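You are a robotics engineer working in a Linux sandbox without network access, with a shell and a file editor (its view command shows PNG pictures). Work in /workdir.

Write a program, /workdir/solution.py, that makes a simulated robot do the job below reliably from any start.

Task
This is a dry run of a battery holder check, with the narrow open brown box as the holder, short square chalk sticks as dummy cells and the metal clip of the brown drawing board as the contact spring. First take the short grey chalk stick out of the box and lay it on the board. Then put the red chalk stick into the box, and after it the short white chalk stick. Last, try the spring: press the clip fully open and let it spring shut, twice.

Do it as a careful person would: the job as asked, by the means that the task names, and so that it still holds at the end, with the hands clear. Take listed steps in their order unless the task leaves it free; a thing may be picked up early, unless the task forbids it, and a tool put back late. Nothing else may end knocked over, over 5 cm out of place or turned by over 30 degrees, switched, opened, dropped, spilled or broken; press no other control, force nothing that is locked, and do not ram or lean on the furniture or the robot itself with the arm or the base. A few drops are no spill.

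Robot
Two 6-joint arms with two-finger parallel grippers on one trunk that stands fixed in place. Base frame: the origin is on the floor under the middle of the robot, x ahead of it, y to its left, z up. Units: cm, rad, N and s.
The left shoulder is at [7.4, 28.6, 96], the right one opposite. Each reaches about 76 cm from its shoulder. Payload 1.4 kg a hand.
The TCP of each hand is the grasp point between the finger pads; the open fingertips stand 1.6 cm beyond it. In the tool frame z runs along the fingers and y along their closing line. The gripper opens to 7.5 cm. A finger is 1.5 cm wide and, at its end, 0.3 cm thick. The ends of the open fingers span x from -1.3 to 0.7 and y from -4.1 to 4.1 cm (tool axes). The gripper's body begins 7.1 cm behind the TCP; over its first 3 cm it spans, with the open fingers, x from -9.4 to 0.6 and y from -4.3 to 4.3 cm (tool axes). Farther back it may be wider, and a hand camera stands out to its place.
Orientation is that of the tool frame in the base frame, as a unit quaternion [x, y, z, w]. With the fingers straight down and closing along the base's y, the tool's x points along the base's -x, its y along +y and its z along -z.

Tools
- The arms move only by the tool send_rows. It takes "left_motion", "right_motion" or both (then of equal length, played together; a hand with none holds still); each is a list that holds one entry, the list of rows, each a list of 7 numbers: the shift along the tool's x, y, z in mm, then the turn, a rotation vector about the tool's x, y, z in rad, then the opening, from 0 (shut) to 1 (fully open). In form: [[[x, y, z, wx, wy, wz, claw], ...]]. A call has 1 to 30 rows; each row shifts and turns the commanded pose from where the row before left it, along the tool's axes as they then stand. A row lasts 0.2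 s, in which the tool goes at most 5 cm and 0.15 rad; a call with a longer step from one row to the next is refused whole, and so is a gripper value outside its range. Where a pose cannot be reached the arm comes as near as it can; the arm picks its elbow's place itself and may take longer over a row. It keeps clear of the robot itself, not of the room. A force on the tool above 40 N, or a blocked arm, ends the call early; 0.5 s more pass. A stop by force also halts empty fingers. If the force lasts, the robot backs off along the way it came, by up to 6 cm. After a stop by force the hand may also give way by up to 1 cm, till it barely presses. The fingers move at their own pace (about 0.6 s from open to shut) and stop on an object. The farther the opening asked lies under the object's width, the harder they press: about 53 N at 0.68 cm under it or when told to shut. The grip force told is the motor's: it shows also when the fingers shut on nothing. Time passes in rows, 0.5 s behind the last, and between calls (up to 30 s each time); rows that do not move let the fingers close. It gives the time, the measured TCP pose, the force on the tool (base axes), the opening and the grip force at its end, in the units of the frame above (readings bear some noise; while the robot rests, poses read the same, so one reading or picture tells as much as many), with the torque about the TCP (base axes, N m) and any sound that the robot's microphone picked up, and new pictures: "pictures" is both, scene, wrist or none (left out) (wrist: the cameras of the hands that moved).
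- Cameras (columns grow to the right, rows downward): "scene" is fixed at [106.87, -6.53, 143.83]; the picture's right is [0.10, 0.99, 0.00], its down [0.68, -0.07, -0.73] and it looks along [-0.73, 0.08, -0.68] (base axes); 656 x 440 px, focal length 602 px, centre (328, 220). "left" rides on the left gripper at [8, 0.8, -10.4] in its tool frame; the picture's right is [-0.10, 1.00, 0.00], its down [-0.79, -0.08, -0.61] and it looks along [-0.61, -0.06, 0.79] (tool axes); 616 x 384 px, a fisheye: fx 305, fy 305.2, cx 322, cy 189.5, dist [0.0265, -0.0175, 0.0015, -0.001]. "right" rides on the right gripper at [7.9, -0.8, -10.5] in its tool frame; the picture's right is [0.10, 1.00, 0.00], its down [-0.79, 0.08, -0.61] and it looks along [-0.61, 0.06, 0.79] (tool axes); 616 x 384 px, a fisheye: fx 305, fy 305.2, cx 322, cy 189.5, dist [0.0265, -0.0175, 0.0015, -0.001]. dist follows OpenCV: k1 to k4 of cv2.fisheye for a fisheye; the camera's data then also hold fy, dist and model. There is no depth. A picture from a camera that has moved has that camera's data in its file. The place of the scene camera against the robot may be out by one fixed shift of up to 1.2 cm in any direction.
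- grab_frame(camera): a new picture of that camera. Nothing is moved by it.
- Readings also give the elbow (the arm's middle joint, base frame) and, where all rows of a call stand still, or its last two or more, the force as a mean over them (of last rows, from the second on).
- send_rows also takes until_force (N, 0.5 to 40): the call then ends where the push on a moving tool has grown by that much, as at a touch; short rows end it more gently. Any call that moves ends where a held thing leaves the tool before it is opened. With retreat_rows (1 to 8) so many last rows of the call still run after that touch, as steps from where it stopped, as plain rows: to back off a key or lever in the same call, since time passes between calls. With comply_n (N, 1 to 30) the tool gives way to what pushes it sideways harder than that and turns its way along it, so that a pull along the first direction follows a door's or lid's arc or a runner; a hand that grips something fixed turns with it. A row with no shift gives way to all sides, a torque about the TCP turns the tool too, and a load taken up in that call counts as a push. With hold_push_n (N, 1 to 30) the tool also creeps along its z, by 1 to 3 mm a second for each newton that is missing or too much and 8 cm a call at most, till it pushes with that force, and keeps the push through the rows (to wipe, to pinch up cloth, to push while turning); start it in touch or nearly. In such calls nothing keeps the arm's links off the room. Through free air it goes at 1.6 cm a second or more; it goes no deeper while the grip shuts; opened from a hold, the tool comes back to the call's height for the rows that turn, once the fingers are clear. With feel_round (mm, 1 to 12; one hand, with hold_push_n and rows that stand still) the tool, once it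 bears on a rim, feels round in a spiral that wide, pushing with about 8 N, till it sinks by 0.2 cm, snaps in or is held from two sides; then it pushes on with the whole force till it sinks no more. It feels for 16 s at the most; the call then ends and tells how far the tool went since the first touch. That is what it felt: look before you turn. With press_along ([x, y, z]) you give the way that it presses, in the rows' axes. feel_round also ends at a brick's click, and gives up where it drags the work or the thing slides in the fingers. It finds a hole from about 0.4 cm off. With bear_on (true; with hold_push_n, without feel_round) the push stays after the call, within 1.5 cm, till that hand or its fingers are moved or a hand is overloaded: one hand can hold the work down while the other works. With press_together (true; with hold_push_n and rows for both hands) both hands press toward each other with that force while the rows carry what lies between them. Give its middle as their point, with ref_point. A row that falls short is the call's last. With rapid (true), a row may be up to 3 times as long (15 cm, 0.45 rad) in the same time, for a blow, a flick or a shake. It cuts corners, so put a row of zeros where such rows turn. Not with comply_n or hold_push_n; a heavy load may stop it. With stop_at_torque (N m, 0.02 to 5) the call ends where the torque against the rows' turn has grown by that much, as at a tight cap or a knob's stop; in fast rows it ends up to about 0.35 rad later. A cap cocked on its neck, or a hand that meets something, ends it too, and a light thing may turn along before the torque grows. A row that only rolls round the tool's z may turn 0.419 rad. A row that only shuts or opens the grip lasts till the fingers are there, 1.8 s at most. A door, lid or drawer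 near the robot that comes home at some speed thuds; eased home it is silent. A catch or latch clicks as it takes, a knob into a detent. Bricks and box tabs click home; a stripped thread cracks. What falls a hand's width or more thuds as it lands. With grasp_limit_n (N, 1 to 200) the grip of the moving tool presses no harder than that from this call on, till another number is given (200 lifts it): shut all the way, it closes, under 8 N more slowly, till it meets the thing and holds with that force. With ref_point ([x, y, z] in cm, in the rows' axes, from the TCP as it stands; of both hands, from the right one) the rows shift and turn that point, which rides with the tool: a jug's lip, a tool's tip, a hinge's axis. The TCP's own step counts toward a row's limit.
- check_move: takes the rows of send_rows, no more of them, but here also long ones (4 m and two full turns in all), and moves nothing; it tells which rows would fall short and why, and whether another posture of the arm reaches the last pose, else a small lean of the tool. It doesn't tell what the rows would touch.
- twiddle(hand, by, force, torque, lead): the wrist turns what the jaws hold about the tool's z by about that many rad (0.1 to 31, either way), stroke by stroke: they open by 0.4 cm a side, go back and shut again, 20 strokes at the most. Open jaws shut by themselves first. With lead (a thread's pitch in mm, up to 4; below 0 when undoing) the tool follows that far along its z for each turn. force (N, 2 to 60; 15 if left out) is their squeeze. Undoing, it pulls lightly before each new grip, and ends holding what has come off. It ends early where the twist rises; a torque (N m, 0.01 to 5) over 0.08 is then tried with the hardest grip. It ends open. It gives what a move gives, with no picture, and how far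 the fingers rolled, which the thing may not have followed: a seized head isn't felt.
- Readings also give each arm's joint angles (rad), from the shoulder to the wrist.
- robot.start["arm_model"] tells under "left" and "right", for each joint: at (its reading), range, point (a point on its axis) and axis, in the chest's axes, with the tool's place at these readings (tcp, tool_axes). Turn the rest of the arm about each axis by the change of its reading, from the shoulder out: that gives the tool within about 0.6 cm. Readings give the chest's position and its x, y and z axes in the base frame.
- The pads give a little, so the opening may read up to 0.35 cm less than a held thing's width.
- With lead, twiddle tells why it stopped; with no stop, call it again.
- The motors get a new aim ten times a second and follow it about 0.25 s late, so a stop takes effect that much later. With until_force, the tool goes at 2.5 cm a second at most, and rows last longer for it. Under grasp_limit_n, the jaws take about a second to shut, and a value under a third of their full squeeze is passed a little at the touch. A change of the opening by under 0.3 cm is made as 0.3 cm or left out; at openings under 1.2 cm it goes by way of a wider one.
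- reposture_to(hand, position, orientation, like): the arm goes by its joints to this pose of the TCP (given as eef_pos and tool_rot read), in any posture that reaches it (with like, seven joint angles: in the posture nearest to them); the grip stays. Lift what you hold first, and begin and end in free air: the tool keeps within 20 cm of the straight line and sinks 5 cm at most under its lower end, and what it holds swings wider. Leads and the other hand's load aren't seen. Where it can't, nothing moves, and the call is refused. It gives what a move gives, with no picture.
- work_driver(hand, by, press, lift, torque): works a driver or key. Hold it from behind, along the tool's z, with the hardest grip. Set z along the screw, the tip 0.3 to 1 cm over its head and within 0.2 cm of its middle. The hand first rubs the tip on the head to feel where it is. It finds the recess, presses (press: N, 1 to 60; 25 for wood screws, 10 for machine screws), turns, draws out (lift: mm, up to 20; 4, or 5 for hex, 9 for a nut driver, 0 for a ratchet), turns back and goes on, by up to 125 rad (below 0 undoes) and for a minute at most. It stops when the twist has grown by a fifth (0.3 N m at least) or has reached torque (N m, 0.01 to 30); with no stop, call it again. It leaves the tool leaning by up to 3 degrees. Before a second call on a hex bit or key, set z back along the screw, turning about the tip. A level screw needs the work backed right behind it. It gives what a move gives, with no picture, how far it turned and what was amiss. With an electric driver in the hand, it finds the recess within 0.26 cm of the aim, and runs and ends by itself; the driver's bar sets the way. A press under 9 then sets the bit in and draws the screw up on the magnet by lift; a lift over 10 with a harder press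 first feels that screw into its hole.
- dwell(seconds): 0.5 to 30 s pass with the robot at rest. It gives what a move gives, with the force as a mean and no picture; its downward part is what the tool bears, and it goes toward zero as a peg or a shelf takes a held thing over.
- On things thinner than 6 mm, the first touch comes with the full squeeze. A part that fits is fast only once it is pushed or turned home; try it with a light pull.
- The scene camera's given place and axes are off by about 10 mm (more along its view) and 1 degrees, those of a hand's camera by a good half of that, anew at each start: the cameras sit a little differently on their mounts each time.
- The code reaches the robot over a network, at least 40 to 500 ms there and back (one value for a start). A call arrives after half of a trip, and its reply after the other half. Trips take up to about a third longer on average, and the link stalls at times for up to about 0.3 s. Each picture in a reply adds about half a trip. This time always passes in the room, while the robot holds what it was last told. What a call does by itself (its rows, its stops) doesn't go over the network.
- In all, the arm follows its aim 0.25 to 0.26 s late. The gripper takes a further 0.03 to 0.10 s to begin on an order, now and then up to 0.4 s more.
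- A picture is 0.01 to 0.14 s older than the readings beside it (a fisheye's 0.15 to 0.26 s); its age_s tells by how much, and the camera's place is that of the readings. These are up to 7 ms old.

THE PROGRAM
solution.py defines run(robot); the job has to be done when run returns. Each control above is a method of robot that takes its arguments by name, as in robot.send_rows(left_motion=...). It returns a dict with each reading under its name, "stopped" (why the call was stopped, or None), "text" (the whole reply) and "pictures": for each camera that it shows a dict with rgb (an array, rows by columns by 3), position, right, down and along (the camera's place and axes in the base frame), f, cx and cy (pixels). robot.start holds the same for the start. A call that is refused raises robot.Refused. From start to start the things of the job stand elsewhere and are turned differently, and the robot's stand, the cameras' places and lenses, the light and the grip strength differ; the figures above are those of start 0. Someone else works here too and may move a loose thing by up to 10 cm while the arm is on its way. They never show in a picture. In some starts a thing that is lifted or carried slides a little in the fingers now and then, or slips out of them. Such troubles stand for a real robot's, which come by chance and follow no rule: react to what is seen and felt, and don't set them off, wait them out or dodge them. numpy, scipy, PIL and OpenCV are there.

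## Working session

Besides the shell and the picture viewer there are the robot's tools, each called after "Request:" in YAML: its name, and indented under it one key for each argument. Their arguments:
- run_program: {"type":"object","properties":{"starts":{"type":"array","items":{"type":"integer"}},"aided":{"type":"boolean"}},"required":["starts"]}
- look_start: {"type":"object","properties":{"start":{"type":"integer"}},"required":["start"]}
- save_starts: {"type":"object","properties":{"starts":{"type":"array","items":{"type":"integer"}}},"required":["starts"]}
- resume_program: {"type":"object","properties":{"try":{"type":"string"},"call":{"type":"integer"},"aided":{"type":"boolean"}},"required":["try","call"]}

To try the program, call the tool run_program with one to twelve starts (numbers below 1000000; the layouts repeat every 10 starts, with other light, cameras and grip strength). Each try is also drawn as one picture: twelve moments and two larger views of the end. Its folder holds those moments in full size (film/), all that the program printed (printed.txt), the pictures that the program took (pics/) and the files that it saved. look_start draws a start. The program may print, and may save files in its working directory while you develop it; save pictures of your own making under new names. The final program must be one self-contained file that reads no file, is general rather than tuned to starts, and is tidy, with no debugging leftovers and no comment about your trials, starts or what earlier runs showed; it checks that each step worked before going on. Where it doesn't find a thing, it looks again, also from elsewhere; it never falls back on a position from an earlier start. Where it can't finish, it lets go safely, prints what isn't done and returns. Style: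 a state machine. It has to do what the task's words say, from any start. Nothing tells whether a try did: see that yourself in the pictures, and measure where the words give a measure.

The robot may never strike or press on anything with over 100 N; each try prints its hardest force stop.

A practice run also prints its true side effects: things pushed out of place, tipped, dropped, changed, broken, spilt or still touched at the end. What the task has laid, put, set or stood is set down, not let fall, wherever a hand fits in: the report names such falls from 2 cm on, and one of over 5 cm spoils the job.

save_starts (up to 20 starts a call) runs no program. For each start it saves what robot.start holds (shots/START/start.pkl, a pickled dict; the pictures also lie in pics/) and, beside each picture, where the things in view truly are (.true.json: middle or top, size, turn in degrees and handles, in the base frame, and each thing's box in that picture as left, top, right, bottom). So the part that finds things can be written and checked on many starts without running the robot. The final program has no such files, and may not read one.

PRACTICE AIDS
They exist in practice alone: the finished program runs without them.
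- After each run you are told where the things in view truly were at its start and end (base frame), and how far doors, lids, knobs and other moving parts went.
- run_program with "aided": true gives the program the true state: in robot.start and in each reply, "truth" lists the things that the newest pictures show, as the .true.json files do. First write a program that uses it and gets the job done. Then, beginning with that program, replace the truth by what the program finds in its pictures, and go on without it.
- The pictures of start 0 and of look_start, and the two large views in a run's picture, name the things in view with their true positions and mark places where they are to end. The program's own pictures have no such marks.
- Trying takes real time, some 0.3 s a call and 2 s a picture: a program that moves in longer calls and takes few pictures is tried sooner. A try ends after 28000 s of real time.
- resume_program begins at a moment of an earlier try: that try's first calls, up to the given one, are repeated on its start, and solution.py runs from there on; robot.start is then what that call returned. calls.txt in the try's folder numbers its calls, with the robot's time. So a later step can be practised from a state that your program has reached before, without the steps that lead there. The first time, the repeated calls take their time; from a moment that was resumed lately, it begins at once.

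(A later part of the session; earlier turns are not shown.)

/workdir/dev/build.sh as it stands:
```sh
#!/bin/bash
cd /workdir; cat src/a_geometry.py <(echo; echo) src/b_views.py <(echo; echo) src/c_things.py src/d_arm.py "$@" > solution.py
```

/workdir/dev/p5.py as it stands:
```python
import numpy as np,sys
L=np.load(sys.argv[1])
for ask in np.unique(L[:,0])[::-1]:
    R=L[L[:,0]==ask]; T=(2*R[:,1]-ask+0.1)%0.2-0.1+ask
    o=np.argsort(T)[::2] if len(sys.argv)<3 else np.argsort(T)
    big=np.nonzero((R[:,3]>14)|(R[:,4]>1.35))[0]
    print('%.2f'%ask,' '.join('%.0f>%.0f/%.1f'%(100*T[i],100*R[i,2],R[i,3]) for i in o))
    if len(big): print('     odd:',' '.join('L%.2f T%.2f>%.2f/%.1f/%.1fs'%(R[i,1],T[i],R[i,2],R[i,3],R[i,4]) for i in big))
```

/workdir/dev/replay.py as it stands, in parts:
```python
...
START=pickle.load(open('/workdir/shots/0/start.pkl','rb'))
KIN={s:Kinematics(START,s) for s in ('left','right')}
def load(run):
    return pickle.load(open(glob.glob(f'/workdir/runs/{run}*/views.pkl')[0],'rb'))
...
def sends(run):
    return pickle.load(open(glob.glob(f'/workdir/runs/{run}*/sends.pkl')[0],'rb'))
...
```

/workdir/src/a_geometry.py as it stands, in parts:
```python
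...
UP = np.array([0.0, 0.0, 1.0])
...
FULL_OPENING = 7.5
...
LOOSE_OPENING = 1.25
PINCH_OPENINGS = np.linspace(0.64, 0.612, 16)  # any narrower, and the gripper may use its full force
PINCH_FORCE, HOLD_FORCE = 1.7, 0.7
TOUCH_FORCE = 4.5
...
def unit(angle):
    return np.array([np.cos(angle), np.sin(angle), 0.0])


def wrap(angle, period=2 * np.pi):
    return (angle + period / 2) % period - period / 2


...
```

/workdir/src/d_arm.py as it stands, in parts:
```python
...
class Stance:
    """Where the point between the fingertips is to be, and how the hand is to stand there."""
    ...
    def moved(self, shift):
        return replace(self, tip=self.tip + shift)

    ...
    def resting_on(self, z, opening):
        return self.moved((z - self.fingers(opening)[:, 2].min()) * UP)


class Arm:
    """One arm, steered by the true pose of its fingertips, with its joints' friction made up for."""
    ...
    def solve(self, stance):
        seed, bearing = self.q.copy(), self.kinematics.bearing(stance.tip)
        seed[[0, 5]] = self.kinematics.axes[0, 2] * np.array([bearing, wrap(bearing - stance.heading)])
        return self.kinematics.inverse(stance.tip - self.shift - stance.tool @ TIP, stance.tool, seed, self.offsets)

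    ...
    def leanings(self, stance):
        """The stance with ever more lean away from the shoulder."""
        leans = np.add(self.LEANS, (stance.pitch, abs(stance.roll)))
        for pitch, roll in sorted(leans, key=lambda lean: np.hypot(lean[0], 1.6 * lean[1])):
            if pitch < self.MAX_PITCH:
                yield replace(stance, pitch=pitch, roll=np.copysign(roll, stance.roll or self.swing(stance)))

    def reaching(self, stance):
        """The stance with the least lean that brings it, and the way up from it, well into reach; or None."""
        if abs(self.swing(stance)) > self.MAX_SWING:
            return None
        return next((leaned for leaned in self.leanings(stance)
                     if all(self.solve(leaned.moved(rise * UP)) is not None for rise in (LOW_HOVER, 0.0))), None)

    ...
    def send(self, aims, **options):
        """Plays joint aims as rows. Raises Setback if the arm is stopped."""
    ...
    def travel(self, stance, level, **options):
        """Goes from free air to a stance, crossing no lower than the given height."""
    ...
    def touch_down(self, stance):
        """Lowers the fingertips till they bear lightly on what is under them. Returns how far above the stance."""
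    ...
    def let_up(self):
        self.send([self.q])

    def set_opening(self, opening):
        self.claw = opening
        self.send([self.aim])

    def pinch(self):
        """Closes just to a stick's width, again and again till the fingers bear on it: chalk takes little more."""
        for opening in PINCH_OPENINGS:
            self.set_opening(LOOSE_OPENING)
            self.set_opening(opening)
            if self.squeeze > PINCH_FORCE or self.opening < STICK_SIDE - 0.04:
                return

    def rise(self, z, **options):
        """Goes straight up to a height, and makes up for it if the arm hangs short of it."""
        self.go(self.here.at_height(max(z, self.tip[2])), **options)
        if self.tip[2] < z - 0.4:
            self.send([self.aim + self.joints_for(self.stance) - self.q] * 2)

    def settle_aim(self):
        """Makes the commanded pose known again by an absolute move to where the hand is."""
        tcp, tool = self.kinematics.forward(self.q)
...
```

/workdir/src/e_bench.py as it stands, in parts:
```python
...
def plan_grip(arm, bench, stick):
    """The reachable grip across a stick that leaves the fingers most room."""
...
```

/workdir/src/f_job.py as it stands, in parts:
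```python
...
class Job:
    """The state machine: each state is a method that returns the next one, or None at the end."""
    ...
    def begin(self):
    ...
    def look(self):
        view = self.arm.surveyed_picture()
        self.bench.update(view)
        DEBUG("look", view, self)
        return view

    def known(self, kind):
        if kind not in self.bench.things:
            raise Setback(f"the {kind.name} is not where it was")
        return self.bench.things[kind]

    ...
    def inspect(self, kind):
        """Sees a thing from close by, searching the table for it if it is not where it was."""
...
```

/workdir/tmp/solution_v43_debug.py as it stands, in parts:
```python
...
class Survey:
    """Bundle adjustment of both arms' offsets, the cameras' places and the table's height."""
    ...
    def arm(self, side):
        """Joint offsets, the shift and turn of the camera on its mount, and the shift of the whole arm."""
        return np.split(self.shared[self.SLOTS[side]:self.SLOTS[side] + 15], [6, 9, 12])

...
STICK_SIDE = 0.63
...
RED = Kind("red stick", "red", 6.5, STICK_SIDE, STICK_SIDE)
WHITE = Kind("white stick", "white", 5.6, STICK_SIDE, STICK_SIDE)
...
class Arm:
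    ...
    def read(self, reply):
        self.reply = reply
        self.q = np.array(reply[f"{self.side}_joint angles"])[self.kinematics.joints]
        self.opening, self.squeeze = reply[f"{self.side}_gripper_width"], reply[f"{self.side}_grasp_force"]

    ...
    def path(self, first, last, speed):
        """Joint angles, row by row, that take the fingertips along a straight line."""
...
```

```bash
cd /workdir; python dev/p5.py runs/052_start221/pen.npy all
```

```text
0.74 66>83/0.0 66>71/4.2 66>71/3.3 66>83/0.0 66>83/0.0 66>71/3.7 66>71/3.7 66>71/4.3 66>83/0.0 66>71/4.2 66>83/0.2 66>83/0.1 66>83/0.0 66>71/4.0 66>83/0.0 66>83/0.0 66>71/3.9 66>71/3.6 68>73/2.7 68>73/3.0 68>73/2.8 68>73/3.3 68>73/2.6 70>73/3.3 70>73/2.4 70>73/2.3 70>73/3.0 70>73/2.5 84>83/0.1 84>71/4.3
0.72 66>71/3.5 66>71/4.6 66>71/4.5 82>71/5.2 82>71/5.7 82>71/5.2 82>71/5.5 82>71/5.4 82>71/5.5 82>71/5.3 82>71/5.1 82>71/5.1 82>71/5.7 82>71/4.7 82>71/5.0 82>71/5.0 82>71/5.6 82>71/4.9 82>71/4.8 82>71/5.0 82>71/5.0 82>71/5.2 82>71/5.8 82>71/5.2 82>71/4.8 82>71/5.4 82>71/4.9 82>71/5.3 82>71/5.3 82>71/4.7
0.70 62>71/5.3 62>71/5.2 62>71/5.2 62>71/4.8 62>71/5.0 62>71/4.5 62>71/4.6 62>71/5.3 62>71/5.6 62>71/5.7 62>71/5.3 62>71/5.4 62>71/5.3 62>71/5.2 62>71/5.3 62>71/5.1 62>71/4.7 62>71/5.1 62>71/5.4 62>71/5.4 62>71/5.2 62>71/5.1 62>71/5.5 62>71/4.5 62>71/5.8 62>71/5.8 62>71/4.9 62>71/4.8 62>71/5.3 62>71/5.5
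0.68 62>71/5.1 62>71/5.1 62>71/5.5 62>71/4.9 62>71/5.0 62>71/4.9 62>71/5.0 62>71/5.0 62>71/5.4 62>71/5.1 62>71/5.0 62>71/4.9 62>71/5.2 62>71/4.7 62>71/5.0 62>71/5.5 62>71/5.4 62>71/4.5 62>71/5.2 62>71/5.4 62>71/5.2 62>71/5.6 62>71/5.5 62>71/5.7 62>71/5.1 62>71/4.9 62>71/5.1 62>71/5.2 62>71/4.6 62>71/5.8
0.66 62>71/5.3 62>71/4.9 62>71/5.2 62>71/5.0 62>71/5.2 62>71/5.1 62>71/5.0 62>71/5.4 62>71/5.0 62>71/5.7 62>71/5.3 62>71/4.9 62>71/4.9 62>71/4.9 62>71/5.2 62>71/5.0 62>71/4.9 62>71/5.1 62>71/5.0 62>71/5.4 62>71/5.4 62>71/4.9 62>71/4.7 62>71/5.5 62>71/5.5 62>71/5.4 62>71/5.8 62>71/5.2 62>71/5.0 62>71/5.1
0.65 62>71/5.7 62>71/5.3 62>71/5.2 62>71/4.4 62>71/4.6 62>71/5.2 62>71/5.4 62>71/5.4 62>71/4.5 62>71/4.7 62>71/5.5 62>71/4.9 62>71/5.3 62>71/5.6 62>71/5.0 62>71/5.6 62>71/5.1 62>71/5.3 62>71/4.9 62>71/4.9 62>71/4.8 62>71/5.5 62>71/4.6 62>71/5.6 62>71/5.2 62>71/5.2 62>71/5.6 62>71/4.9 62>71/5.5 62>71/5.0
0.64 62>71/4.9 62>71/5.7 62>71/4.9 62>71/5.3 62>71/5.1 62>71/4.5 62>71/5.5 62>71/5.1 62>71/5.1 62>71/5.2 62>71/5.3 62>71/5.1 62>71/5.7 62>71/5.1 62>71/5.7 62>71/5.1 62>71/5.5 62>71/5.4 62>71/5.2 62>71/4.9 62>71/5.5 62>71/5.3 62>71/5.4 62>71/4.9 62>71/5.0 62>71/5.6 62>71/5.1 62>71/5.3 62>71/5.8 62>71/4.9
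0.63 56>70/8.0 56>70/7.8 58>71/5.8 58>71/6.2 60>70/6.9 60>70/6.6 62>71/5.1 62>71/5.0 62>71/6.1 62>112/0.0 62>110/0.7 64>63/45.5 64>112/0.5 64>112/0.1 64>63/45.3 66>112/0.1 66>112/0.3 66>112/0.0 66>112/0.0 66>112/0.1 66>112/0.3 66>112/0.0 66>112/0.4 66>112/0.2 66>112/0.1 66>63/45.6 66>112/0.2 66>112/0.3 66>110/0.6 66>112/0.1
     odd: L1.22 T0.64>0.63/45.5/1.0s L1.12 T0.64>0.63/45.3/1.1s L1.43 T0.66>0.63/45.6/0.8s
0.62 56>70/8.3 58>70/7.2 60>71/6.6 62>112/0.1 62>112/0.0 62>112/0.1 62>112/0.0 62>112/0.1 64>112/0.0 64>112/0.1 66>112/0.0 66>63/45.7 66>112/0.0 66>112/0.0 66>112/0.2 66>112/0.0 66>112/0.1 66>112/0.1 66>112/0.2 66>112/0.0 66>112/0.0 66>112/0.0 66>112/0.0 66>112/0.0 66>112/0.1 66>112/0.1 66>112/0.1 66>112/0.0 66>112/0.0 66>63/45.5
     odd: L1.43 T0.66>0.63/45.7/0.8s L1.33 T0.66>0.63/45.5/0.8s
0.61 64>63/45.3 64>63/45.3 66>63/45.3 66>63/45.2 66>63/45.3 66>63/45.8 66>63/45.1 66>63/45.6 66>63/44.2 66>63/45.7 66>63/45.0 66>63/45.5 66>63/45.1 66>63/45.1 66>63/45.5 66>63/45.6 66>63/44.2 66>63/44.5 66>63/44.2 66>63/44.6 66>63/45.2 66>63/45.1 66>63/44.4 66>63/44.0 66>63/45.5 66>63/44.9 66>63/44.8 66>63/44.2 66>63/45.1 66>63/44.7
     odd: L1.43 T0.66>0.63/45.3/1.2s L1.43 T0.66>0.63/45.2/1.2s L1.33 T0.66>0.63/44.4/0.8s L1.43 T0.66>0.63/45.1/0.8s L1.43 T0.66>0.63/45.6/1.3s L1.53 T0.66>0.63/44.5/1.1s L1.43 T0.66>0.63/45.3/1.1s L1.33 T0.66>0.63/44.0/0.9s L1.53 T0.66>0.63/44.2/0.9s L1.53 T0.66>0.63/44.2/1.2s L1.33 T0.66>0.63/45.1/1.2s L1.43 T0.66>0.63/45.6/0.8s L1.43 T0.66>0.63/44.2/0.8s L1.33 T0.66>0.63/45.2/0.7s L1.43 T0.66>0.63/45.8/1.1s L1.43 T0.66>0.63/45.5/1.1s L1.33 T0.66>0.63/44.2/0.9s L1.43 T0.66>0.63/45.1/1.2s L1.43 T0.66>0.63/45.1/1.2s L1.22 T0.64>0.63/45.3/1.2s L1.33 T0.66>0.63/44.8/1.2s L1.22 T0.64>0.63/45.3/0.8s L1.33 T0.66>0.63/44.9/0.8s L1.33 T0.66>0.63/45.5/1.1s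 L1.33 T0.66>0.63/44.7/1.1s L1.43 T0.66>0.63/45.7/1.1s L1.33 T0.66>0.63/45.1/1.1s L1.53 T0.66>0.63/44.6/1.2s L1.43 T0.66>0.63/45.5/1.2s L1.43 T0.66>0.63/45.0/1.4s
0.60 64>63/45.6 64>63/44.6 66>63/45.5 66>63/45.0 66>63/44.9 66>63/44.5 66>63/45.2 66>63/45.6 66>63/44.7 66>63/44.9 66>63/45.1 66>63/45.6 66>63/45.1 66>63/44.9 66>63/45.8 66>63/45.9 66>63/45.1 66>63/44.9 66>63/44.6 66>63/45.6 66>63/44.7 66>63/44.8 66>63/44.8 66>63/44.8 66>63/44.2 66>63/45.1 66>63/44.7 66>63/45.0 66>63/43.9 66>63/44.8
     odd: L1.43 T0.66>0.63/45.0/1.2s L1.43 T0.66>0.63/45.5/1.2s L1.22 T0.64>0.63/45.6/0.7s L1.43 T0.66>0.63/45.6/1.1s L1.43 T0.66>0.63/44.9/1.1s L1.43 T0.66>0.63/44.5/0.9s L1.33 T0.66>0.63/44.8/1.2s L1.43 T0.66>0.63/45.2/1.2s L1.53 T0.66>0.63/45.1/1.1s L1.33 T0.66>0.63/44.7/1.1s L1.33 T0.66>0.63/44.8/1.1s L1.33 T0.66>0.63/45.6/1.2s L1.43 T0.66>0.63/44.7/1.2s L1.33 T0.66>0.63/44.9/1.2s L1.43 T0.66>0.63/45.9/1.2s L1.33 T0.66>0.63/44.6/0.8s L1.43 T0.66>0.63/45.8/0.8s L1.33 T0.66>0.63/44.8/1.1s L1.33 T0.66>0.63/45.1/1.1s L1.43 T0.66>0.63/45.1/0.9s L1.43 T0.66>0.63/44.9/0.9s L1.33 T0.66>0.63/44.2/1.0s L1.43 T0.66>0.63/45.6/1.2s L1.22 T0.64>0.63/44.6/1.2s L1.43 T0.66>0.63/45.1/1.2s L1.33 T0.66>0.63/44.7/1.2s L1.33 T0.66>0.63/45.0/1.1s L1.43 T0.66>0.63/44.9/1.3s L1.33 T0.66>0.63/43.9/0.8s L1.33 T0.66>0.63/44.8/1.1s
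0.58 64>63/44.2 64>63/45.1 64>63/44.1 66>63/45.1 66>63/45.5 66>63/44.9 66>63/45.3 66>63/45.1 66>63/45.0 66>63/44.9 66>63/45.4 66>63/45.6 66>63/45.2 66>63/45.4 66>63/44.9 66>63/44.9 66>63/43.7 66>63/45.0 66>63/44.6 66>63/43.7 66>63/45.4 66>63/44.4 66>63/44.9 66>63/44.6 66>63/45.5 66>63/45.3 66>63/45.4 66>63/44.5 66>63/44.4 66>63/44.5
     odd: L1.53 T0.66>0.63/43.7/0.9s L1.33 T0.66>0.63/44.9/1.1s L1.43 T0.66>0.63/45.1/1.1s L1.22 T0.64>0.63/44.2/0.9s L1.33 T0.66>0.63/44.4/1.2s L1.43 T0.66>0.63/45.1/1.2s L1.43 T0.66>0.63/45.3/1.2s L1.43 T0.66>0.63/45.5/1.2s L1.33 T0.66>0.63/45.4/0.7s L1.43 T0.66>0.63/45.6/1.1s L1.22 T0.64>0.63/45.1/1.1s L1.43 T0.66>0.63/44.9/0.9s L1.43 T0.66>0.63/44.9/1.1s L1.43 T0.66>0.63/45.0/1.2s L1.43 T0.66>0.63/45.4/1.2s L1.22 T0.64>0.63/44.1/0.8s L1.33 T0.66>0.63/44.6/1.2s L1.43 T0.66>0.63/44.9/0.9s L1.33 T0.66>0.63/45.3/0.7s L1.53 T0.66>0.63/44.6/1.1s L1.43 T0.66>0.63/45.2/1.1s L1.33 T0.66>0.63/45.5/1.1s L1.43 T0.66>0.63/45.4/1.2s L1.43 T0.66>0.63/44.9/1.2s L1.33 T0.66>0.63/44.5/1.2s L1.33 T0.66>0.63/45.4/1.2s L1.43 T0.66>0.63/43.7/0.8s L1.43 T0.66>0.63/45.0/1.1s L1.33 T0.66>0.63/44.4/0.9s L1.33 T0.66>0.63/44.5/1.1s
0.55 46>68/12.3 46>66/12.7 46>66/12.7 46>66/12.3 46>66/12.8 46>66/12.6 46>66/12.7 46>66/12.8 46>66/12.9 46>66/13.1 46>66/12.7 46>66/12.5 52>63/47.1 52>63/47.3 52>63/47.4 56>63/47.5 56>63/48.3 56>63/48.8 56>63/48.3 56>63/48.2 56>63/48.2 56>63/47.5 56>63/47.2 56>63/48.5 56>63/47.7 56>63/48.1 56>63/48.0 64>66/12.2 64>66/12.6 64>66/12.5
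     odd: L1.38 T0.56>0.63/47.2/0.8s L1.28 T0.56>0.63/47.5/0.8s L1.28 T0.56>0.63/48.8/1.1s L1.28 T0.56>0.63/48.3/1.0s L1.28 T0.56>0.63/48.2/1.2s L1.38 T0.56>0.63/48.5/1.2s L1.46 T0.52>0.63/47.3/0.9s L1.46 T0.52>0.63/47.1/0.9s L1.38 T0.56>0.63/48.0/1.2s L1.38 T0.56>0.63/47.7/0.8s L1.28 T0.56>0.63/48.3/1.1s L1.28 T0.56>0.63/48.2/0.9s L1.46 T0.52>0.63/47.4/1.2s L1.38 T0.56>0.63/47.5/0.9s L1.38 T0.56>0.63/48.1/1.2s
```

```bash
cd /workdir; sed -n 12,22p runs/052_start221/calls.txt; cat > solution.py <<'E'
import numpy as np
def run(robot):
    rng=np.random.default_rng(0); L=[]
    def g(o): return robot.send_rows(right_motion=[[[0,0,0,0,0,0,o/7.5]]])
    for i in range(330):
        g(1.5); g(rng.uniform(0.92,1.15))
        p=g(rng.uniform(1.3,1.5)); ask=rng.uniform(0.5,0.76); r=g(ask)
        e=r['right_grasp_force']>20 or r['right_gripper_width']>0.9
        s=g(ask) if e or i%5==0 else r
        L.append((ask,p['right_gripper_width'],r['right_gripper_width'],r['right_grasp_force'],r['time_s']-p['time_s'],s['right_gripper_width'],s['right_grasp_force']))
        np.save('pen.npy',np.array(L))
E
```

```text
12 25.4 s send_rows
13 26.1 s send_rows
14 28.4 s send_rows
15 29.6 s send_rows
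16 30.5 s send_rows
17 31.3 s send_rows
18 32.2 s send_rows
19 33.0 s send_rows
20 34.0 s send_rows
21 35.0 s send_rows
22 35.7 s send_rows
```

Request:
resume_program:
  try: "052_start221"
  call: 19

```text
start 221: the program ran to its end; ended at 1474 s after 1500 calls; force stops 0; side effects: pencil soft is still touched; picture: runs/053_start221/film.png
truly, at the start (base frame, cm): grey pastel stick middle [58.0, -14.0, 76.5], turned 0.0 degrees; drawing board top [44.5, 14.1, 76.4], turned -178.0 degrees; sanguine pastel stick middle [40.9, -14.7, 76.3], turned 22.0 degrees; willow box top [58.0, -14.0, 76.1], turned -90.0 degrees; white pastel stick middle [51.6, -15.3, 76.3], turned 142.0 degrees; drawing board clip middle [45.1, -1.3, 77.4], turned to -0.0 degrees (shut 0.0, open 32.0); willow charcoal box middle [58.0, -14.0, 76.9], turned -90.0 degrees; drawing board middle [44.5, 12.9, 76.9], turned -178.0 degrees; soft charcoal pencil middle [71.7, -27.5, 76.3], turned -170.0 degrees; medium charcoal pencil middle [75.0, -28.6, 76.3], turned -168.0 degrees
truly, at the end (base frame, cm): grey pastel stick middle [58.0, -14.0, 76.5], turned 0.0 degrees; drawing board top [44.5, 14.1, 76.4], turned -178.0 degrees; sanguine pastel stick middle [40.9, -14.7, 76.3], turned 22.0 degrees; willow box top [58.0, -14.0, 76.1], turned -90.0 degrees; white pastel stick middle [51.6, -15.3, 76.3], turned 142.0 degrees; drawing board clip middle [45.1, -1.3, 77.4], turned to -0.0 degrees (shut 0.0, open 32.0); soft charcoal pencil middle [71.5, -27.4, 76.3], turned -170.0 degrees; medium charcoal pencil middle [75.0, -28.6, 76.3], turned -168.0 degrees; paper blending stump middle [78.6, -22.9, 76.6], turned 17.0 degrees; soft charcoal pencil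 middle [79.2, -30.4, 76.3], turned -170.0 degrees; medium charcoal pencil middle [80.0, -26.8, 76.3], turned -168.0 degrees; white charcoal pencil middle [80.4, -29.4, 76.4], turned -170.0 degrees; medium charcoal pencil middle [81.8, -27.9, 76.3], turned 12.0 degrees; soft charcoal pencil middle [82.3, -25.4, 76.3], turned -168.0 degrees; willow charcoal box middle [58.0, -14.0, 76.9], turned -90.0 degrees; vinyl eraser middle [76.0, -43.0, 76.6], turned 15.0 degrees
truly, parts that move: drawing board clip turns from 0 (shut) to 32 (open) degrees: -0 at the start, -0 to -0 on the way, -0 at the end
```

```bash
cd /workdir; cat > dev/p6.py <<'E'
import numpy as np,sys,cv2
L=np.load(sys.argv[1]); ask,lo,w,F,dt,w2,F2=L.T
T=(2*lo-ask+0.1)%0.2-0.1+ask
im=np.full((800,900,3),255,np.uint8)
X=lambda a:int(50+(a-0.48)*2800); Y=lambda t:int(760-(t-0.38)*1500)
for a in np.arange(0.5,0.78,0.02): cv2.line(im,(X(a),0),(X(a),770),(225,225,225)); cv2.putText(im,'%.2f'%a,(X(a)-15,790),0,0.4,(0,0,0))
for t in np.arange(0.4,0.88,0.04): cv2.line(im,(40,Y(t)),(900,Y(t)),(225,225,225)); cv2.putText(im,'%.2f'%t,(0,Y(t)+4),0,0.4,(0,0,0))
for a,t,ww,f in zip(ask,T,w,F):
    c=(0,0,255) if f>20 else (255,0,255) if ww>0.9 else (0,150,0) if f>0.6 else (150,150,150)
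    cv2.putText(im,'%.0f'%f if ww<0.9 else 'w',(X(a)-4,Y(t)+4+np.random.randint(-6,7)),0,0.4,c,1)
cv2.imwrite('tmp/a.png',im)
e=(F>20)|(w>0.9); np.set_printoptions(precision=2,suppress=True,linewidth=200)
o=np.argsort(-ask[e]); print(np.c_[ask,T,w,F,dt,w2,F2][e][o][::3])
E
python dev/p6.py runs/053_start221/pen.npy
```

```text
[[ 0.7   0.72  0.63 40.8   0.9   0.71  4.  ]
 [ 0.69  0.76  0.63 41.5   0.9   0.71  3.9 ]
 [ 0.67  0.7   0.63 44.    0.7   1.12  0.1 ]
 [ 0.66  0.66  1.12  0.2   1.3   0.63 44.7 ]
 [ 0.66  0.56  0.63 44.9   1.7   1.12  0.1 ]
 [ 0.65  0.66  0.63 44.7   0.9   1.12  0.  ]
 [ 0.65  0.66  1.12  0.3   1.    0.63 45.5 ]
 [ 0.64  0.66  1.09  1.3   1.    0.63 45.7 ]
 [ 0.64  0.66  1.12  0.1   1.    0.73  4.1 ]
 [ 0.64  0.66  1.12  0.1   1.    0.71  5.8 ]
 [ 0.64  0.66  1.12  0.1   1.    1.12  0.1 ]
 [ 0.63  0.72  0.63 43.6   0.8   1.04  4.3 ]
 [ 0.63  0.66  1.12  0.1   1.    0.71  5.5 ]
 [ 0.63  0.66  1.12  0.1   1.    0.63 45.  ]
 [ 0.62  0.66  1.12  0.    1.1   0.71 37.9 ]
 [ 0.62  0.66  1.12  0.1   1.1   0.7   7.9 ]
 [ 0.62  0.66  1.12  0.1   1.1   0.65 45.7 ]
 [ 0.61  0.66  0.63 44.8   0.8   0.71  4.  ]
 [ 0.61  0.62  0.63 44.7   1.1   0.63 45.  ]
 [ 0.61  0.62  0.63 46.3   1.1   0.63 46.8 ]
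 [ 0.6   0.68  0.63 44.6   1.2   0.63 44.4 ]
 [ 0.6   0.66  0.63 44.8   1.1   0.63 44.5 ]
 [ 0.6   0.66  0.63 45.1   1.2   0.63 46.  ]
 [ 0.59  0.66  0.63 45.8   1.2   0.63 45.3 ]
 [ 0.59  0.66  0.63 44.7   0.9   0.63 43.9 ]
 [ 0.58  0.58  0.63 46.4   1.2   0.63 47.1 ]
 [ 0.58  0.62  0.63 46.    0.8   0.63 46.2 ]
 [ 0.58  0.5   0.63 44.4   1.2   0.63 44.5 ]
 [ 0.58  0.66  0.63 45.4   1.1   0.63 45.1 ]
 [ 0.57  0.66  0.63 46.    0.8   0.63 45.1 ]
 [ 0.57  0.66  0.63 45.2   1.2   0.63 45.8 ]
 [ 0.57  0.66  0.63 44.9   1.1   0.63 45.  ]
 [ 0.56  0.66  0.63 45.2   0.9   0.63 44.6 ]
 [ 0.56  0.62  0.63 46.2   1.2   0.63 46.1 ]
 [ 0.56  0.46  0.63 46.    1.2   0.63 46.  ]
 [ 0.56  0.62  0.63 45.9   0.9   0.63 45.2 ]
 [ 0.55  0.46  0.63 44.9   1.2   0.63 44.1 ]
 [ 0.55  0.46  0.63 46.3   1.6   0.63 46.3 ]
 [ 0.54  0.58  0.63 46.7   1.2   0.63 46.2 ]
 [ 0.54  0.46  0.63 46.2   1.1   0.63 46.8 ]
 [ 0.52  0.6   0.63 47.    0.7   0.63 47.3 ]
 [ 0.52  0.48  0.63 50.1   1.    0.63 50.4 ]
 [ 0.52  0.58  0.63 46.4   1.2   0.63 46.5 ]
 [ 0.51  0.46  0.63 50.9   0.9   0.63 50.5 ]
 [ 0.51  0.46  0.63 50.8   0.9   0.63 50.8 ]
 [ 0.51  0.46  0.61 50.3   1.    0.61 50.4 ]
 [ 0.5   0.46  0.63 51.9   0.9   0.63 51.1 ]
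 [ 0.5   0.52  0.63 49.    1.2   0.63 49.  ]
 [ 0.5   0.48  0.63 49.8   1.1   0.63 49.5 ]]
```

View /workdir/tmp/a.png

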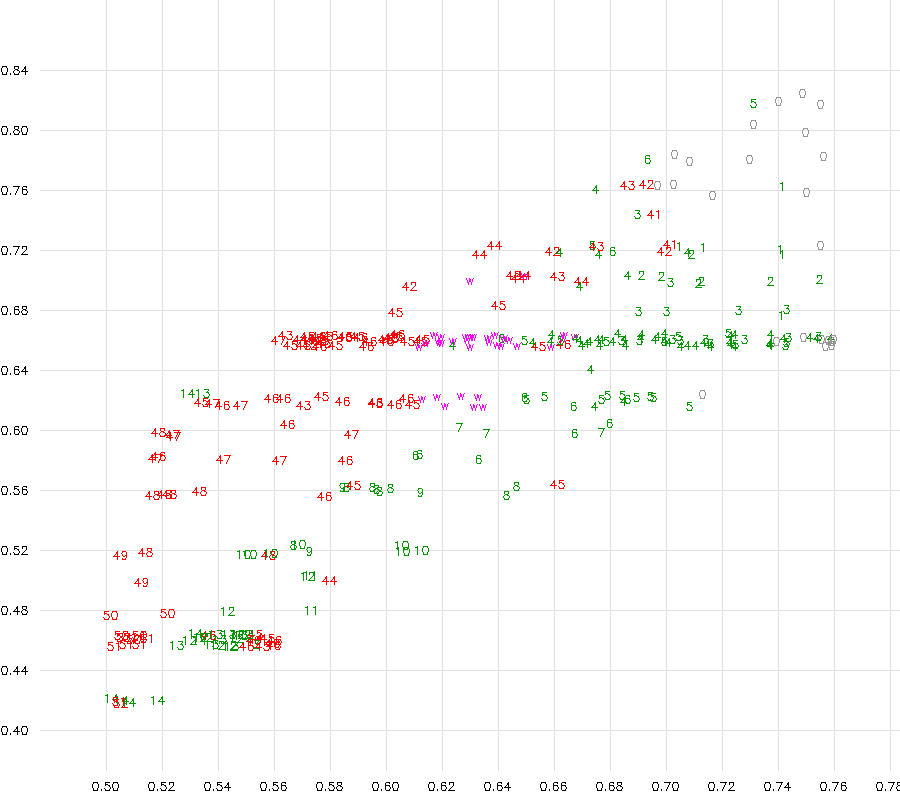

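```bash
cd /workdir; cat > dev/p7.py <<'E'
exec(open('/workdir/dev/replay.py').read())
import os,re
A=[]
for run in sorted(glob.glob('runs/04[2-4]*')+glob.glob('runs/03[5678]*')):
    if not os.path.exists(run+'/sends.pkl'): continue
    S=pickle.load(open(run+'/sends.pkl','rb')); prev=None; res=[]; con=[]
    for s in S:
        if s.get('state')!='grasp': prev=None; continue
        if prev is not None and prev['w']>1.2 and s['w']<0.8 and s['sq']<20:
            if s['sq']<0.25: res.append((s['w']-2*prev['w']+0.1)%0.2-0.1)
            else: con.append((s['w']-s['sq']/70-2*prev['w']+0.1)%0.2-0.1)
            A.append(((2*prev['w']-0.54)%0.2+0.54,s['w'],s['sq']))
        prev=s
    print(run[5:],' '.join('%d'%round(100*r) for r in res[:8]),'|',' '.join('%d'%round(100*r) for r in con[:8]))
A=np.array(A)
for t in np.unique(np.round(A[:,0],2)):
    m=np.round(A[:,0],2)==t; print(t,m.sum(),np.percentile(A[m,2],[0,10,25,50,75,90,100]))
E
python dev/p7.py
```

```text
035_start5 4 -1 1 -1 -1 | -1 2 3 4 -1 4
035_start6 -1 0 0 | -1 -2 1 0 -3
035_start7 2 -3 -3 | 3 4 1
035_start9 0 3 1 3 -3 1 | -2 -2 -1 2 -3
036_start15 0 1 0 0 -2 | 6 6 -1 2
036_start16 1 4 -1 4 | -1 -1 -3 -1 3 0 1
036_start17 -1 -1 -1 | 0 -2 0
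036_start19 -2 -1 -2 -1 -2 | -1 2 0 3 0 3
037_start20 0 1 -2 | 0 3 2 4 4
037_start21 -5 3 -2 | 4 1 1
037_start22 1 2 -3 -1 | 3 0 0 -3
037_start23 -3 3 -3 0 | 3 0 2 1
037_start24 -2 0 0 3 1 0 0 | 2 -1 1 0 0
037_start28 2 0 1 | -1 2 1 0 3
038_start30 2 0 2 | 3 0 1
038_start31 0 0 -3 0 0 0 0 -3 | -4 1 -1 1 -2
038_start32 1 0 4 | -1 2
038_start33  | 
038_start45 -3 | 4 2 1
038_start46 0 -3 -3 0 0 | 4 4 0
038_start47 2 2 1 -2 -2 | 1 -2 3 0
038_start59 -4 2 0 | 0 2
042_start106 4 -4 0 | 0 0 0 -1 0 2 6
042_start114 0 0 0 0 | 4 -3 -2 3
042_start116 0 0 0 | -1 3 1 -1
042_start117 0 -3 3 | 2 1 1
042_start120 -1 0 | 1 3 -1 0
042_start128 -3 -3 | -1 4 -4 0 3
042_start132 1 -2 -2 | 3 0 1 1 2 3
042_start142 0 2 0 0 | 0 -1 2 -1
042_start143 0 -2 | 3 3 -1 2 -1 -2
042_start154 1 1 1 | -2 -1 -1 2 -1 2
042_start31 0 0 3 3 0 0 -3 | 0 0 -1 2
042_start33 0 0 3 2 0 | 0 -1 0 -2 0 1
043_start143 0 1 0 | 3 -2 1
043_start200 -1 2 -1 | 1 1 2
043_start201 0 0 | 0 0 0
043_start202 2 | -1 -2 0 -1 0
043_start203 1 | 2 -4 -2 -1
043_start204 2 2 -2 | 0 3 1 0 0 0
043_start205 4 0 4 0 -4 0 -4 0 | 3 4 1
043_start206 3 2 0 0 | 1 1 2 0
043_start207 -1 -1 4 4 -1 -1 | 0 -1 -2 -1 2 -1 3
043_start208 -4 -4 -4 | -5 -1 2 -4 -2 -3
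043_start209 2 2 | -3 0 1
043_start213 3 0 | -1 3 -2 1 3
044_start220 -3 2 -1 1 -2 | 2 1 3 -1 6 5 4 5
044_start221 -3 2 -1 1 -2 1 0 -1 | 0 1 2 1 -3
044_start222 4 -4 1 -1 -4 | -2 0 3 -2 2
044_start223 -1 -1 -1 -1 -1 | 0 -1 2 0 2 3
044_start224 -2 4 1 -2 -2 1 -2 -2 | 1 0 3 2 2
044_start225 -5 | -2 0
044_start227 2 2 | 4 2 -1 0 1 1
044_start228 -4 -4 -4 4 0 0 -3 -4 | -1 0 -5 3 -1
0.56 28 [ 0.    0.    2.25  3.2   4.05  4.69 11.4 ]
0.58 108 [ 0.    0.    0.1   2.45  3.12  3.83 10.1 ]
0.6 38 [1.9  2.1  2.62 2.85 3.18 3.5  3.6 ]
0.62 31 [0.   0.   0.   0.1  1.35 2.3  7.4 ]
0.64 91 [0.  0.  0.1 0.6 1.1 1.6 5.8]
0.66 30 [0.   0.   0.   0.1  0.18 0.41 3.6 ]
0.68 40 [0.  0.  0.  0.1 0.1 0.2 0.7]
0.7 78 [0.  0.  0.  0.1 0.1 0.2 1. ]
0.72 62 [0.   0.   0.   0.1  0.1  3.34 4.8 ]
0.74 18 [0.   2.03 3.5  3.65 3.9  4.25 4.6 ]
```

```bash
cd /workdir; python - <<'E'
import re
s=open('src/d_arm.py').read()
old=s[s.index("    def pinch(self):"):s.index("    def rise(self")]
new='''    def pinch(self):
        """Closes to just under a stick's width till the fingers bear on it: chalk breaks at the gripper's full force.

        The gripper moves by whole millimetres, which count double when it is nearly shut, so it lands a little off.
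        Landing on a thing above the opening asked sets off the full force, so such a move is only begun.
        """
        roll = abs(self.stance.roll)
        width = STICK_SIDE * (np.cos(roll) + np.sin(roll))
        for opening in np.linspace(width + 0.035, STICK_SIDE + 0.01, PINCH_TRIES):
            self.set_opening(opening + 0.68)
            below = wrap(opening - 2 * self.opening, 0.2)
            self.set_opening(opening if 0.03 < below < 0.095 else opening + 0.35)
            if self.squeeze > PINCH_FORCE or self.opening < STICK_SIDE - 0.03:
                return

'''
s=s.replace(old,new)
s=s.replace("key=lambda lean: np.hypot(lean[0], 1.6 * lean[1]))","key=lambda lean: np.hypot(*lean) + 0.6 * lean[1])")
s=s.replace("        self.claw = opening\n        self.send([self.aim])","        self.claw = min(opening, FULL_OPENING)\n        self.send([self.aim])")
open('src/d_arm.py','w').write(s)
s=open('src/a_geometry.py').read()
s=s.replace("PINCH_OPENINGS = np.linspace(0.64, 0.612, 16)  # any narrower, and the gripper may use its full force\nPINCH_FORCE, HOLD_FORCE = 1.7, 0.7","PINCH_TRIES, PINCH_FORCE, HOLD_FORCE = 40, 1.7, 0.7")
open('src/a_geometry.py','w').write(s)
E
python - <<'E'
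exec(open('/workdir/dev/replay.py').read())
class R: start=START
S=Survey(KIN); a=Arm(R,'right',S)
for r in (44,46,48,50,52,54,56,58,60):
    p=np.array([7.4,-28.6,76])+r*unit(0.3)
    print(r,' | '.join('%s'%((lambda st: st and '%.2f %5.2f'%(st.pitch,st.roll))(a.reaching(Stance(p,0.3+sw)))) for sw in (0,0.3,0.6,0.8,1.0,1.2,1.4,1.57,-1.0,-1.4)))
E
cat > tmp/rollx.py <<'E'

def DEBUG(*a): pass
def run(robot):
    job=Job(robot); job.begin(); arm=job.arm
    so=Arm.set_opening
    def set_opening(self,o):
        l=self.opening; so(self,o)
        if o<0.99: print('  %.2f T%.2f>%.2f/%.1f'%(o,o+wrap(2*l-o,0.2),self.opening,self.squeeze),'CRASH' if 'crash' in self.reply['text'] else '',end='')
    Arm.set_opening=set_opening
    for kind in (RED,WHITE):
      job.kind=kind
      for roll in (0.0,0.12,-0.12,0.24,-0.24,0.36,-0.36,0.48):
        try: job.inspect(kind)
        except Setback: break
        g=plan_grip(arm,job.bench,job.known(kind)); st=replace(g.stance,roll=roll).resting_on(job.survey.table_z,2.0)
        if arm.solve(st.moved(4*UP)) is None: continue
        arm.travel(st.moved(4*UP),job.survey.table_z+7,opening=2.0); job.look()
        arm.touch_down(st); arm.let_up()
        for k in range(2):
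            print('\n',kind.name,roll,end=''); arm.pinch()
        arm.rise(job.survey.table_z+2.5,speed=4.0); print(' | up %.2f/%.1f'%(arm.opening,arm.squeeze),end='')
        arm.touch_down(st); arm.let_up(); arm.set_opening(1.3); arm.rise(job.survey.table_z+6)
E
dev/build.sh src/e_bench.py src/f_job.py tmp/rollx.py
```

```text
44 0.00  0.00 | 0.00 -0.00 | 0.00 -0.00 | 0.00 -0.00 | 0.00 -0.00 | 0.00 -0.00 | 0.00 -0.00 | 0.00 -0.00 | 0.00  0.00 | 0.00  0.00
46 0.06  0.00 | 0.06 -0.00 | 0.00 -0.00 | 0.00 -0.00 | 0.00 -0.00 | 0.00 -0.00 | 0.00 -0.00 | 0.00 -0.00 | 0.00  0.00 | 0.00  0.00
48 0.12  0.00 | 0.12 -0.00 | 0.12 -0.00 | 0.12 -0.00 | 0.06 -0.00 | 0.00 -0.00 | 0.00 -0.00 | 0.00 -0.00 | 0.06  0.00 | 0.00  0.00
50 0.18  0.00 | 0.18 -0.00 | 0.18 -0.00 | 0.12 -0.06 | 0.12 -0.06 | 0.06 -0.06 | 0.00 -0.06 | 0.00 -0.06 | 0.12  0.06 | 0.00  0.06
52 0.30  0.00 | 0.24 -0.06 | 0.24 -0.06 | 0.24 -0.06 | 0.24 -0.06 | 0.12 -0.12 | 0.00 -0.12 | 0.00 -0.12 | 0.24  0.06 | 0.00  0.12
54 0.36  0.00 | 0.36 -0.00 | 0.36 -0.00 | 0.30 -0.12 | 0.18 -0.18 | 0.18 -0.18 | 0.06 -0.18 | 0.00 -0.18 | 0.18  0.18 | 0.06  0.18
56 0.42  0.00 | 0.42 -0.00 | 0.42 -0.06 | 0.42 -0.12 | 0.24 -0.24 | 0.24 -0.24 | 0.18 -0.24 | 0.00 -0.24 | 0.24  0.24 | 0.12  0.24
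58 0.48  0.00 | 0.48 -0.06 | 0.54 -0.00 | 0.48 -0.18 | 0.36 -0.24 | 0.24 -0.30 | 0.24 -0.30 | 0.24 -0.30 | 0.36  0.24 | 0.24  0.30
60 0.60  0.00 | 0.60 -0.00 | 0.60 -0.06 | 0.54 -0.18 | 0.42 -0.30 | 0.30 -0.36 | 0.06 -0.42 | 0.00 -0.42 | 0.42  0.30 | 0.06  0.42
```

Request:
run_program:
  starts: [221]
  aided: true

```text
start 221: the program ran to its end; ended at 2181 s after 1939 calls; force stops 0; side effects: none; picture: runs/054_start221/film.png
truly, at the start (base frame, cm): grey pastel stick middle [58.0, -14.0, 76.5], turned 0.0 degrees; drawing board top [44.5, 14.1, 76.4], turned -178.0 degrees; sanguine pastel stick middle [40.9, -14.7, 76.3], turned 22.0 degrees; willow box top [58.0, -14.0, 76.1], turned -90.0 degrees; white pastel stick middle [51.6, -15.3, 76.3], turned 142.0 degrees; drawing board clip middle [45.1, -1.3, 77.4], turned to -0.0 degrees (shut 0.0, open 32.0); willow charcoal box middle [58.0, -14.0, 76.9], turned -90.0 degrees; drawing board middle [44.5, 12.9, 76.9], turned -178.0 degrees; soft charcoal pencil middle [71.7, -27.5, 76.3], turned -170.0 degrees; medium charcoal pencil middle [75.0, -28.6, 76.3], turned -168.0 degrees
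truly, at the end (base frame, cm): grey pastel stick middle [58.0, -14.0, 76.5], turned 0.0 degrees; drawing board top [44.5, 14.1, 76.4], turned -178.0 degrees; sanguine pastel stick middle [40.6, -14.8, 76.3], turned 19.0 degrees; willow box top [58.0, -14.0, 76.1], turned -90.0 degrees; white pastel stick middle [51.4, -15.8, 76.3], turned 139.0 degrees; drawing board clip middle [45.1, -1.3, 77.4], turned to -0.0 degrees (shut 0.0, open 32.0); willow charcoal box middle [58.0, -14.0, 76.9], turned -90.0 degrees; soft charcoal pencil middle [71.7, -27.5, 76.3], turned -170.0 degrees; medium charcoal pencil middle [75.0, -28.6, 76.3], turned -168.0 degrees; paper blending stump middle [78.6, -22.9, 76.6], turned 17.0 degrees; medium charcoal pencil middle [79.2, -13.6, 76.4], turned 107.0 degrees; pot sketch middle [80.2, -10.1, 76.0], its own corners [[65.9, 1.1, 76.0], [64.9, -19.9, 76.0], [94.6, -21.2, 76.0], [95.5, -0.3, 76.0]], 100% lying open; drawing board middle [44.5, 12.9, 76.9], turned -178.0 degrees; medium charcoal pencil middle [80.0, -26.7, 76.3], turned -168.0 degrees; sandpaper block middle [67.0, -52.0, 76.4], turned -70.0 degrees
truly, parts that move: drawing board clip turns from 0 (shut) to 32 (open) degrees: -0 at the start, -0 to -0 on the way, -0 at the end

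 red stick 0.0
 red stick 0.0 | up 1.04/0.1
 red stick 0.12  0.71 T0.62>0.82/0.1   0.71 T0.62>0.65/1.3 
 red stick 0.12  0.74 T0.70>0.70/0.2   0.65 T0.58>0.65/2.1  | up 0.65/1.9
 red stick -0.12  0.74 T0.66>0.83/0.0   0.73 T0.66>0.66/0.5 
 red stick -0.12  0.74 T0.70>0.70/0.3   0.65 T0.58>0.65/2.2  | up 0.65/2.6
 red stick 0.24  0.80 T0.76>0.77/0.0   0.79 T0.72>0.73/0.0   0.75 T0.66>0.70/2.7 
 red stick 0.24 | up 1.04/0.0
 red stick -0.24  0.75 T0.66>0.70/2.3 
 red stick -0.24  0.67 T0.58>0.68/4.2  | up 0.66/3.2
 red stick 0.36  0.79 T0.70>0.88/0.2 
 red stick 0.36  0.75 T0.66>0.83/0.0   0.75 T0.66>0.71/2.9  | up 0.71/2.2
 red stick -0.36  0.75 T0.66>0.83/0.1   0.75 T0.66>0.70/2.3 
 red stick -0.36  0.85 T0.80>0.80/0.0   0.84 T0.80>0.80/0.0   0.84 T0.80>0.78/0.1   0.83 T0.80>0.78/0.1   0.65 T0.58>0.70/4.5  | up 0.70/4.8
 red stick 0.48  0.75 T0.66>0.66/0.2 
 red stick 0.48  0.88 T0.84>0.82/0.1   0.88 T0.82>0.83/0.0   0.75 T0.66>0.66/0.0  | up 1.04/0.0
 white stick 0.0  0.67 T0.62>0.65/1.0 
 white stick 0.0 | up 1.04/0.1
 white stick 0.12
 white stick 0.12  0.74 T0.66>0.83/0.0   0.73 T0.66>0.66/0.1  | up 1.00/0.1
 white stick 0.24  0.75 T0.66>0.70/1.7 
 white stick 0.24  0.75 T0.66>0.83/0.1   0.75 T0.70>0.71/1.7   0.71 T0.62>0.68/4.2  | up 0.66/2.8
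 white stick 0.36  0.79 T0.70>0.71/0.9   0.71 T0.62>0.68/4.0 
 white stick 0.36  0.85 T0.76>0.77/0.0   0.81 T0.72>0.73/0.0   0.75 T0.66>0.70/2.2  | up 0.70/2.1
 white stick 0.48  0.81 T0.72>0.75/0.0   0.79 T0.70>0.70/0.1 
 white stick 0.48  0.88 T0.84>0.83/0.0   0.75 T0.66>0.65/0.1   0.75 T0.70>0.71/0.0   0.71 T0.62>0.61/0.1   0.70 T0.66>0.63/0.1   0.70 T0.66>0.66/0.0  | up 1.02/0.0
```

```bash
cd /workdir; python - <<'E'
s=open('src/d_arm.py').read()
old=s[s.index("    def pinch(self):"):s.index("    def rise(self")]
new='''    def pinch(self):
        """Closes to about a stick's width till the fingers bear on it lightly: the gripper's full force breaks chalk.

        The gripper moves by whole millimetres, which count double when it is nearly shut. It squeezes fully if it
        meets a thing well above the opening asked, so the opening asked is a little over where it will land.
        """
        middle = STICK_SIDE + 0.035 + 0.3 * min(abs(self.stance.roll), 0.15)
        for attempt in range(PINCH_TRIES):
            self.set_opening(LOOSE_OPENING + 0.1 * (attempt % 3))
            self.set_opening(middle + wrap(2 * self.opening - middle, 0.2) + 0.055)
            if self.squeeze > PINCH_FORCE - 0.04 * attempt or self.opening < STICK_SIDE - 0.03:
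                return

'''
s=s.replace(old,new)
open('src/d_arm.py','w').write(s)
s=open('src/a_geometry.py').read()
s=s.replace("= 40, 1.7, 0.7","= 24, 1.7, 0.7")
open('src/a_geometry.py','w').write(s)
s=open('tmp/rollx.py').read()
s=s.replace("(0.0,0.12,-0.12,0.24,-0.24,0.36,-0.36,0.48)","(0.0,0.06,0.12,-0.12,0.24,-0.3,0.36,0.42)").replace("range(2)","range(12)").replace("            print('\\n',kind.name,roll,end=''); arm.pinch()","            N[0]=0; arm.pinch(); print(' %d:%.2f/%.1f'%(N[0],arm.opening,arm.squeeze),end='')").replace("        for k in range(12)","        print('\\n',kind.name,roll,end='')\n        for k in range(12)")
s=s.replace("        if o<0.99: print('  %.2f T%.2f>%.2f/%.1f'%(o,o+wrap(2*l-o,0.2),self.opening,self.squeeze),'CRASH' if 'crash' in self.reply['text'] else '',end='')","        N[0]+=o<0.99\n        if 'crash' in self.reply['text'] or self.squeeze>15: print(' EVENT',l,o,self.opening,self.squeeze,end='')").replace("def DEBUG","N=[0]\ndef DEBUG")
open('tmp/rollx.py','w').write(s)
E
cat tmp/rollx.py; dev/build.sh src/e_bench.py src/f_job.py tmp/rollx.py
```

```text
N=[0]
def DEBUG(*a): pass
def run(robot):
    job=Job(robot); job.begin(); arm=job.arm
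    so=Arm.set_opening
    def set_opening(self,o):
        l=self.opening; so(self,o)
        N[0]+=o<0.99
        if 'crash' in self.reply['text'] or self.squeeze>15: print(' EVENT',l,o,self.opening,self.squeeze,end='')
    Arm.set_opening=set_opening
    for kind in (RED,WHITE):
      job.kind=kind
      for roll in (0.0,0.06,0.12,-0.12,0.24,-0.3,0.36,0.42):
        try: job.inspect(kind)
        except Setback: break
        g=plan_grip(arm,job.bench,job.known(kind)); st=replace(g.stance,roll=roll).resting_on(job.survey.table_z,2.0)
        if arm.solve(st.moved(4*UP)) is None: continue
        arm.travel(st.moved(4*UP),job.survey.table_z+7,opening=2.0); job.look()
        arm.touch_down(st); arm.let_up()
        print('\n',kind.name,roll,end='')
        for k in range(12):
            N[0]=0; arm.pinch(); print(' %d:%.2f/%.1f'%(N[0],arm.opening,arm.squeeze),end='')
        arm.rise(job.survey.table_z+2.5,speed=4.0); print(' | up %.2f/%.1f'%(arm.opening,arm.squeeze),end='')
        arm.touch_down(st); arm.let_up(); arm.set_opening(1.3); arm.rise(job.survey.table_z+6)
```

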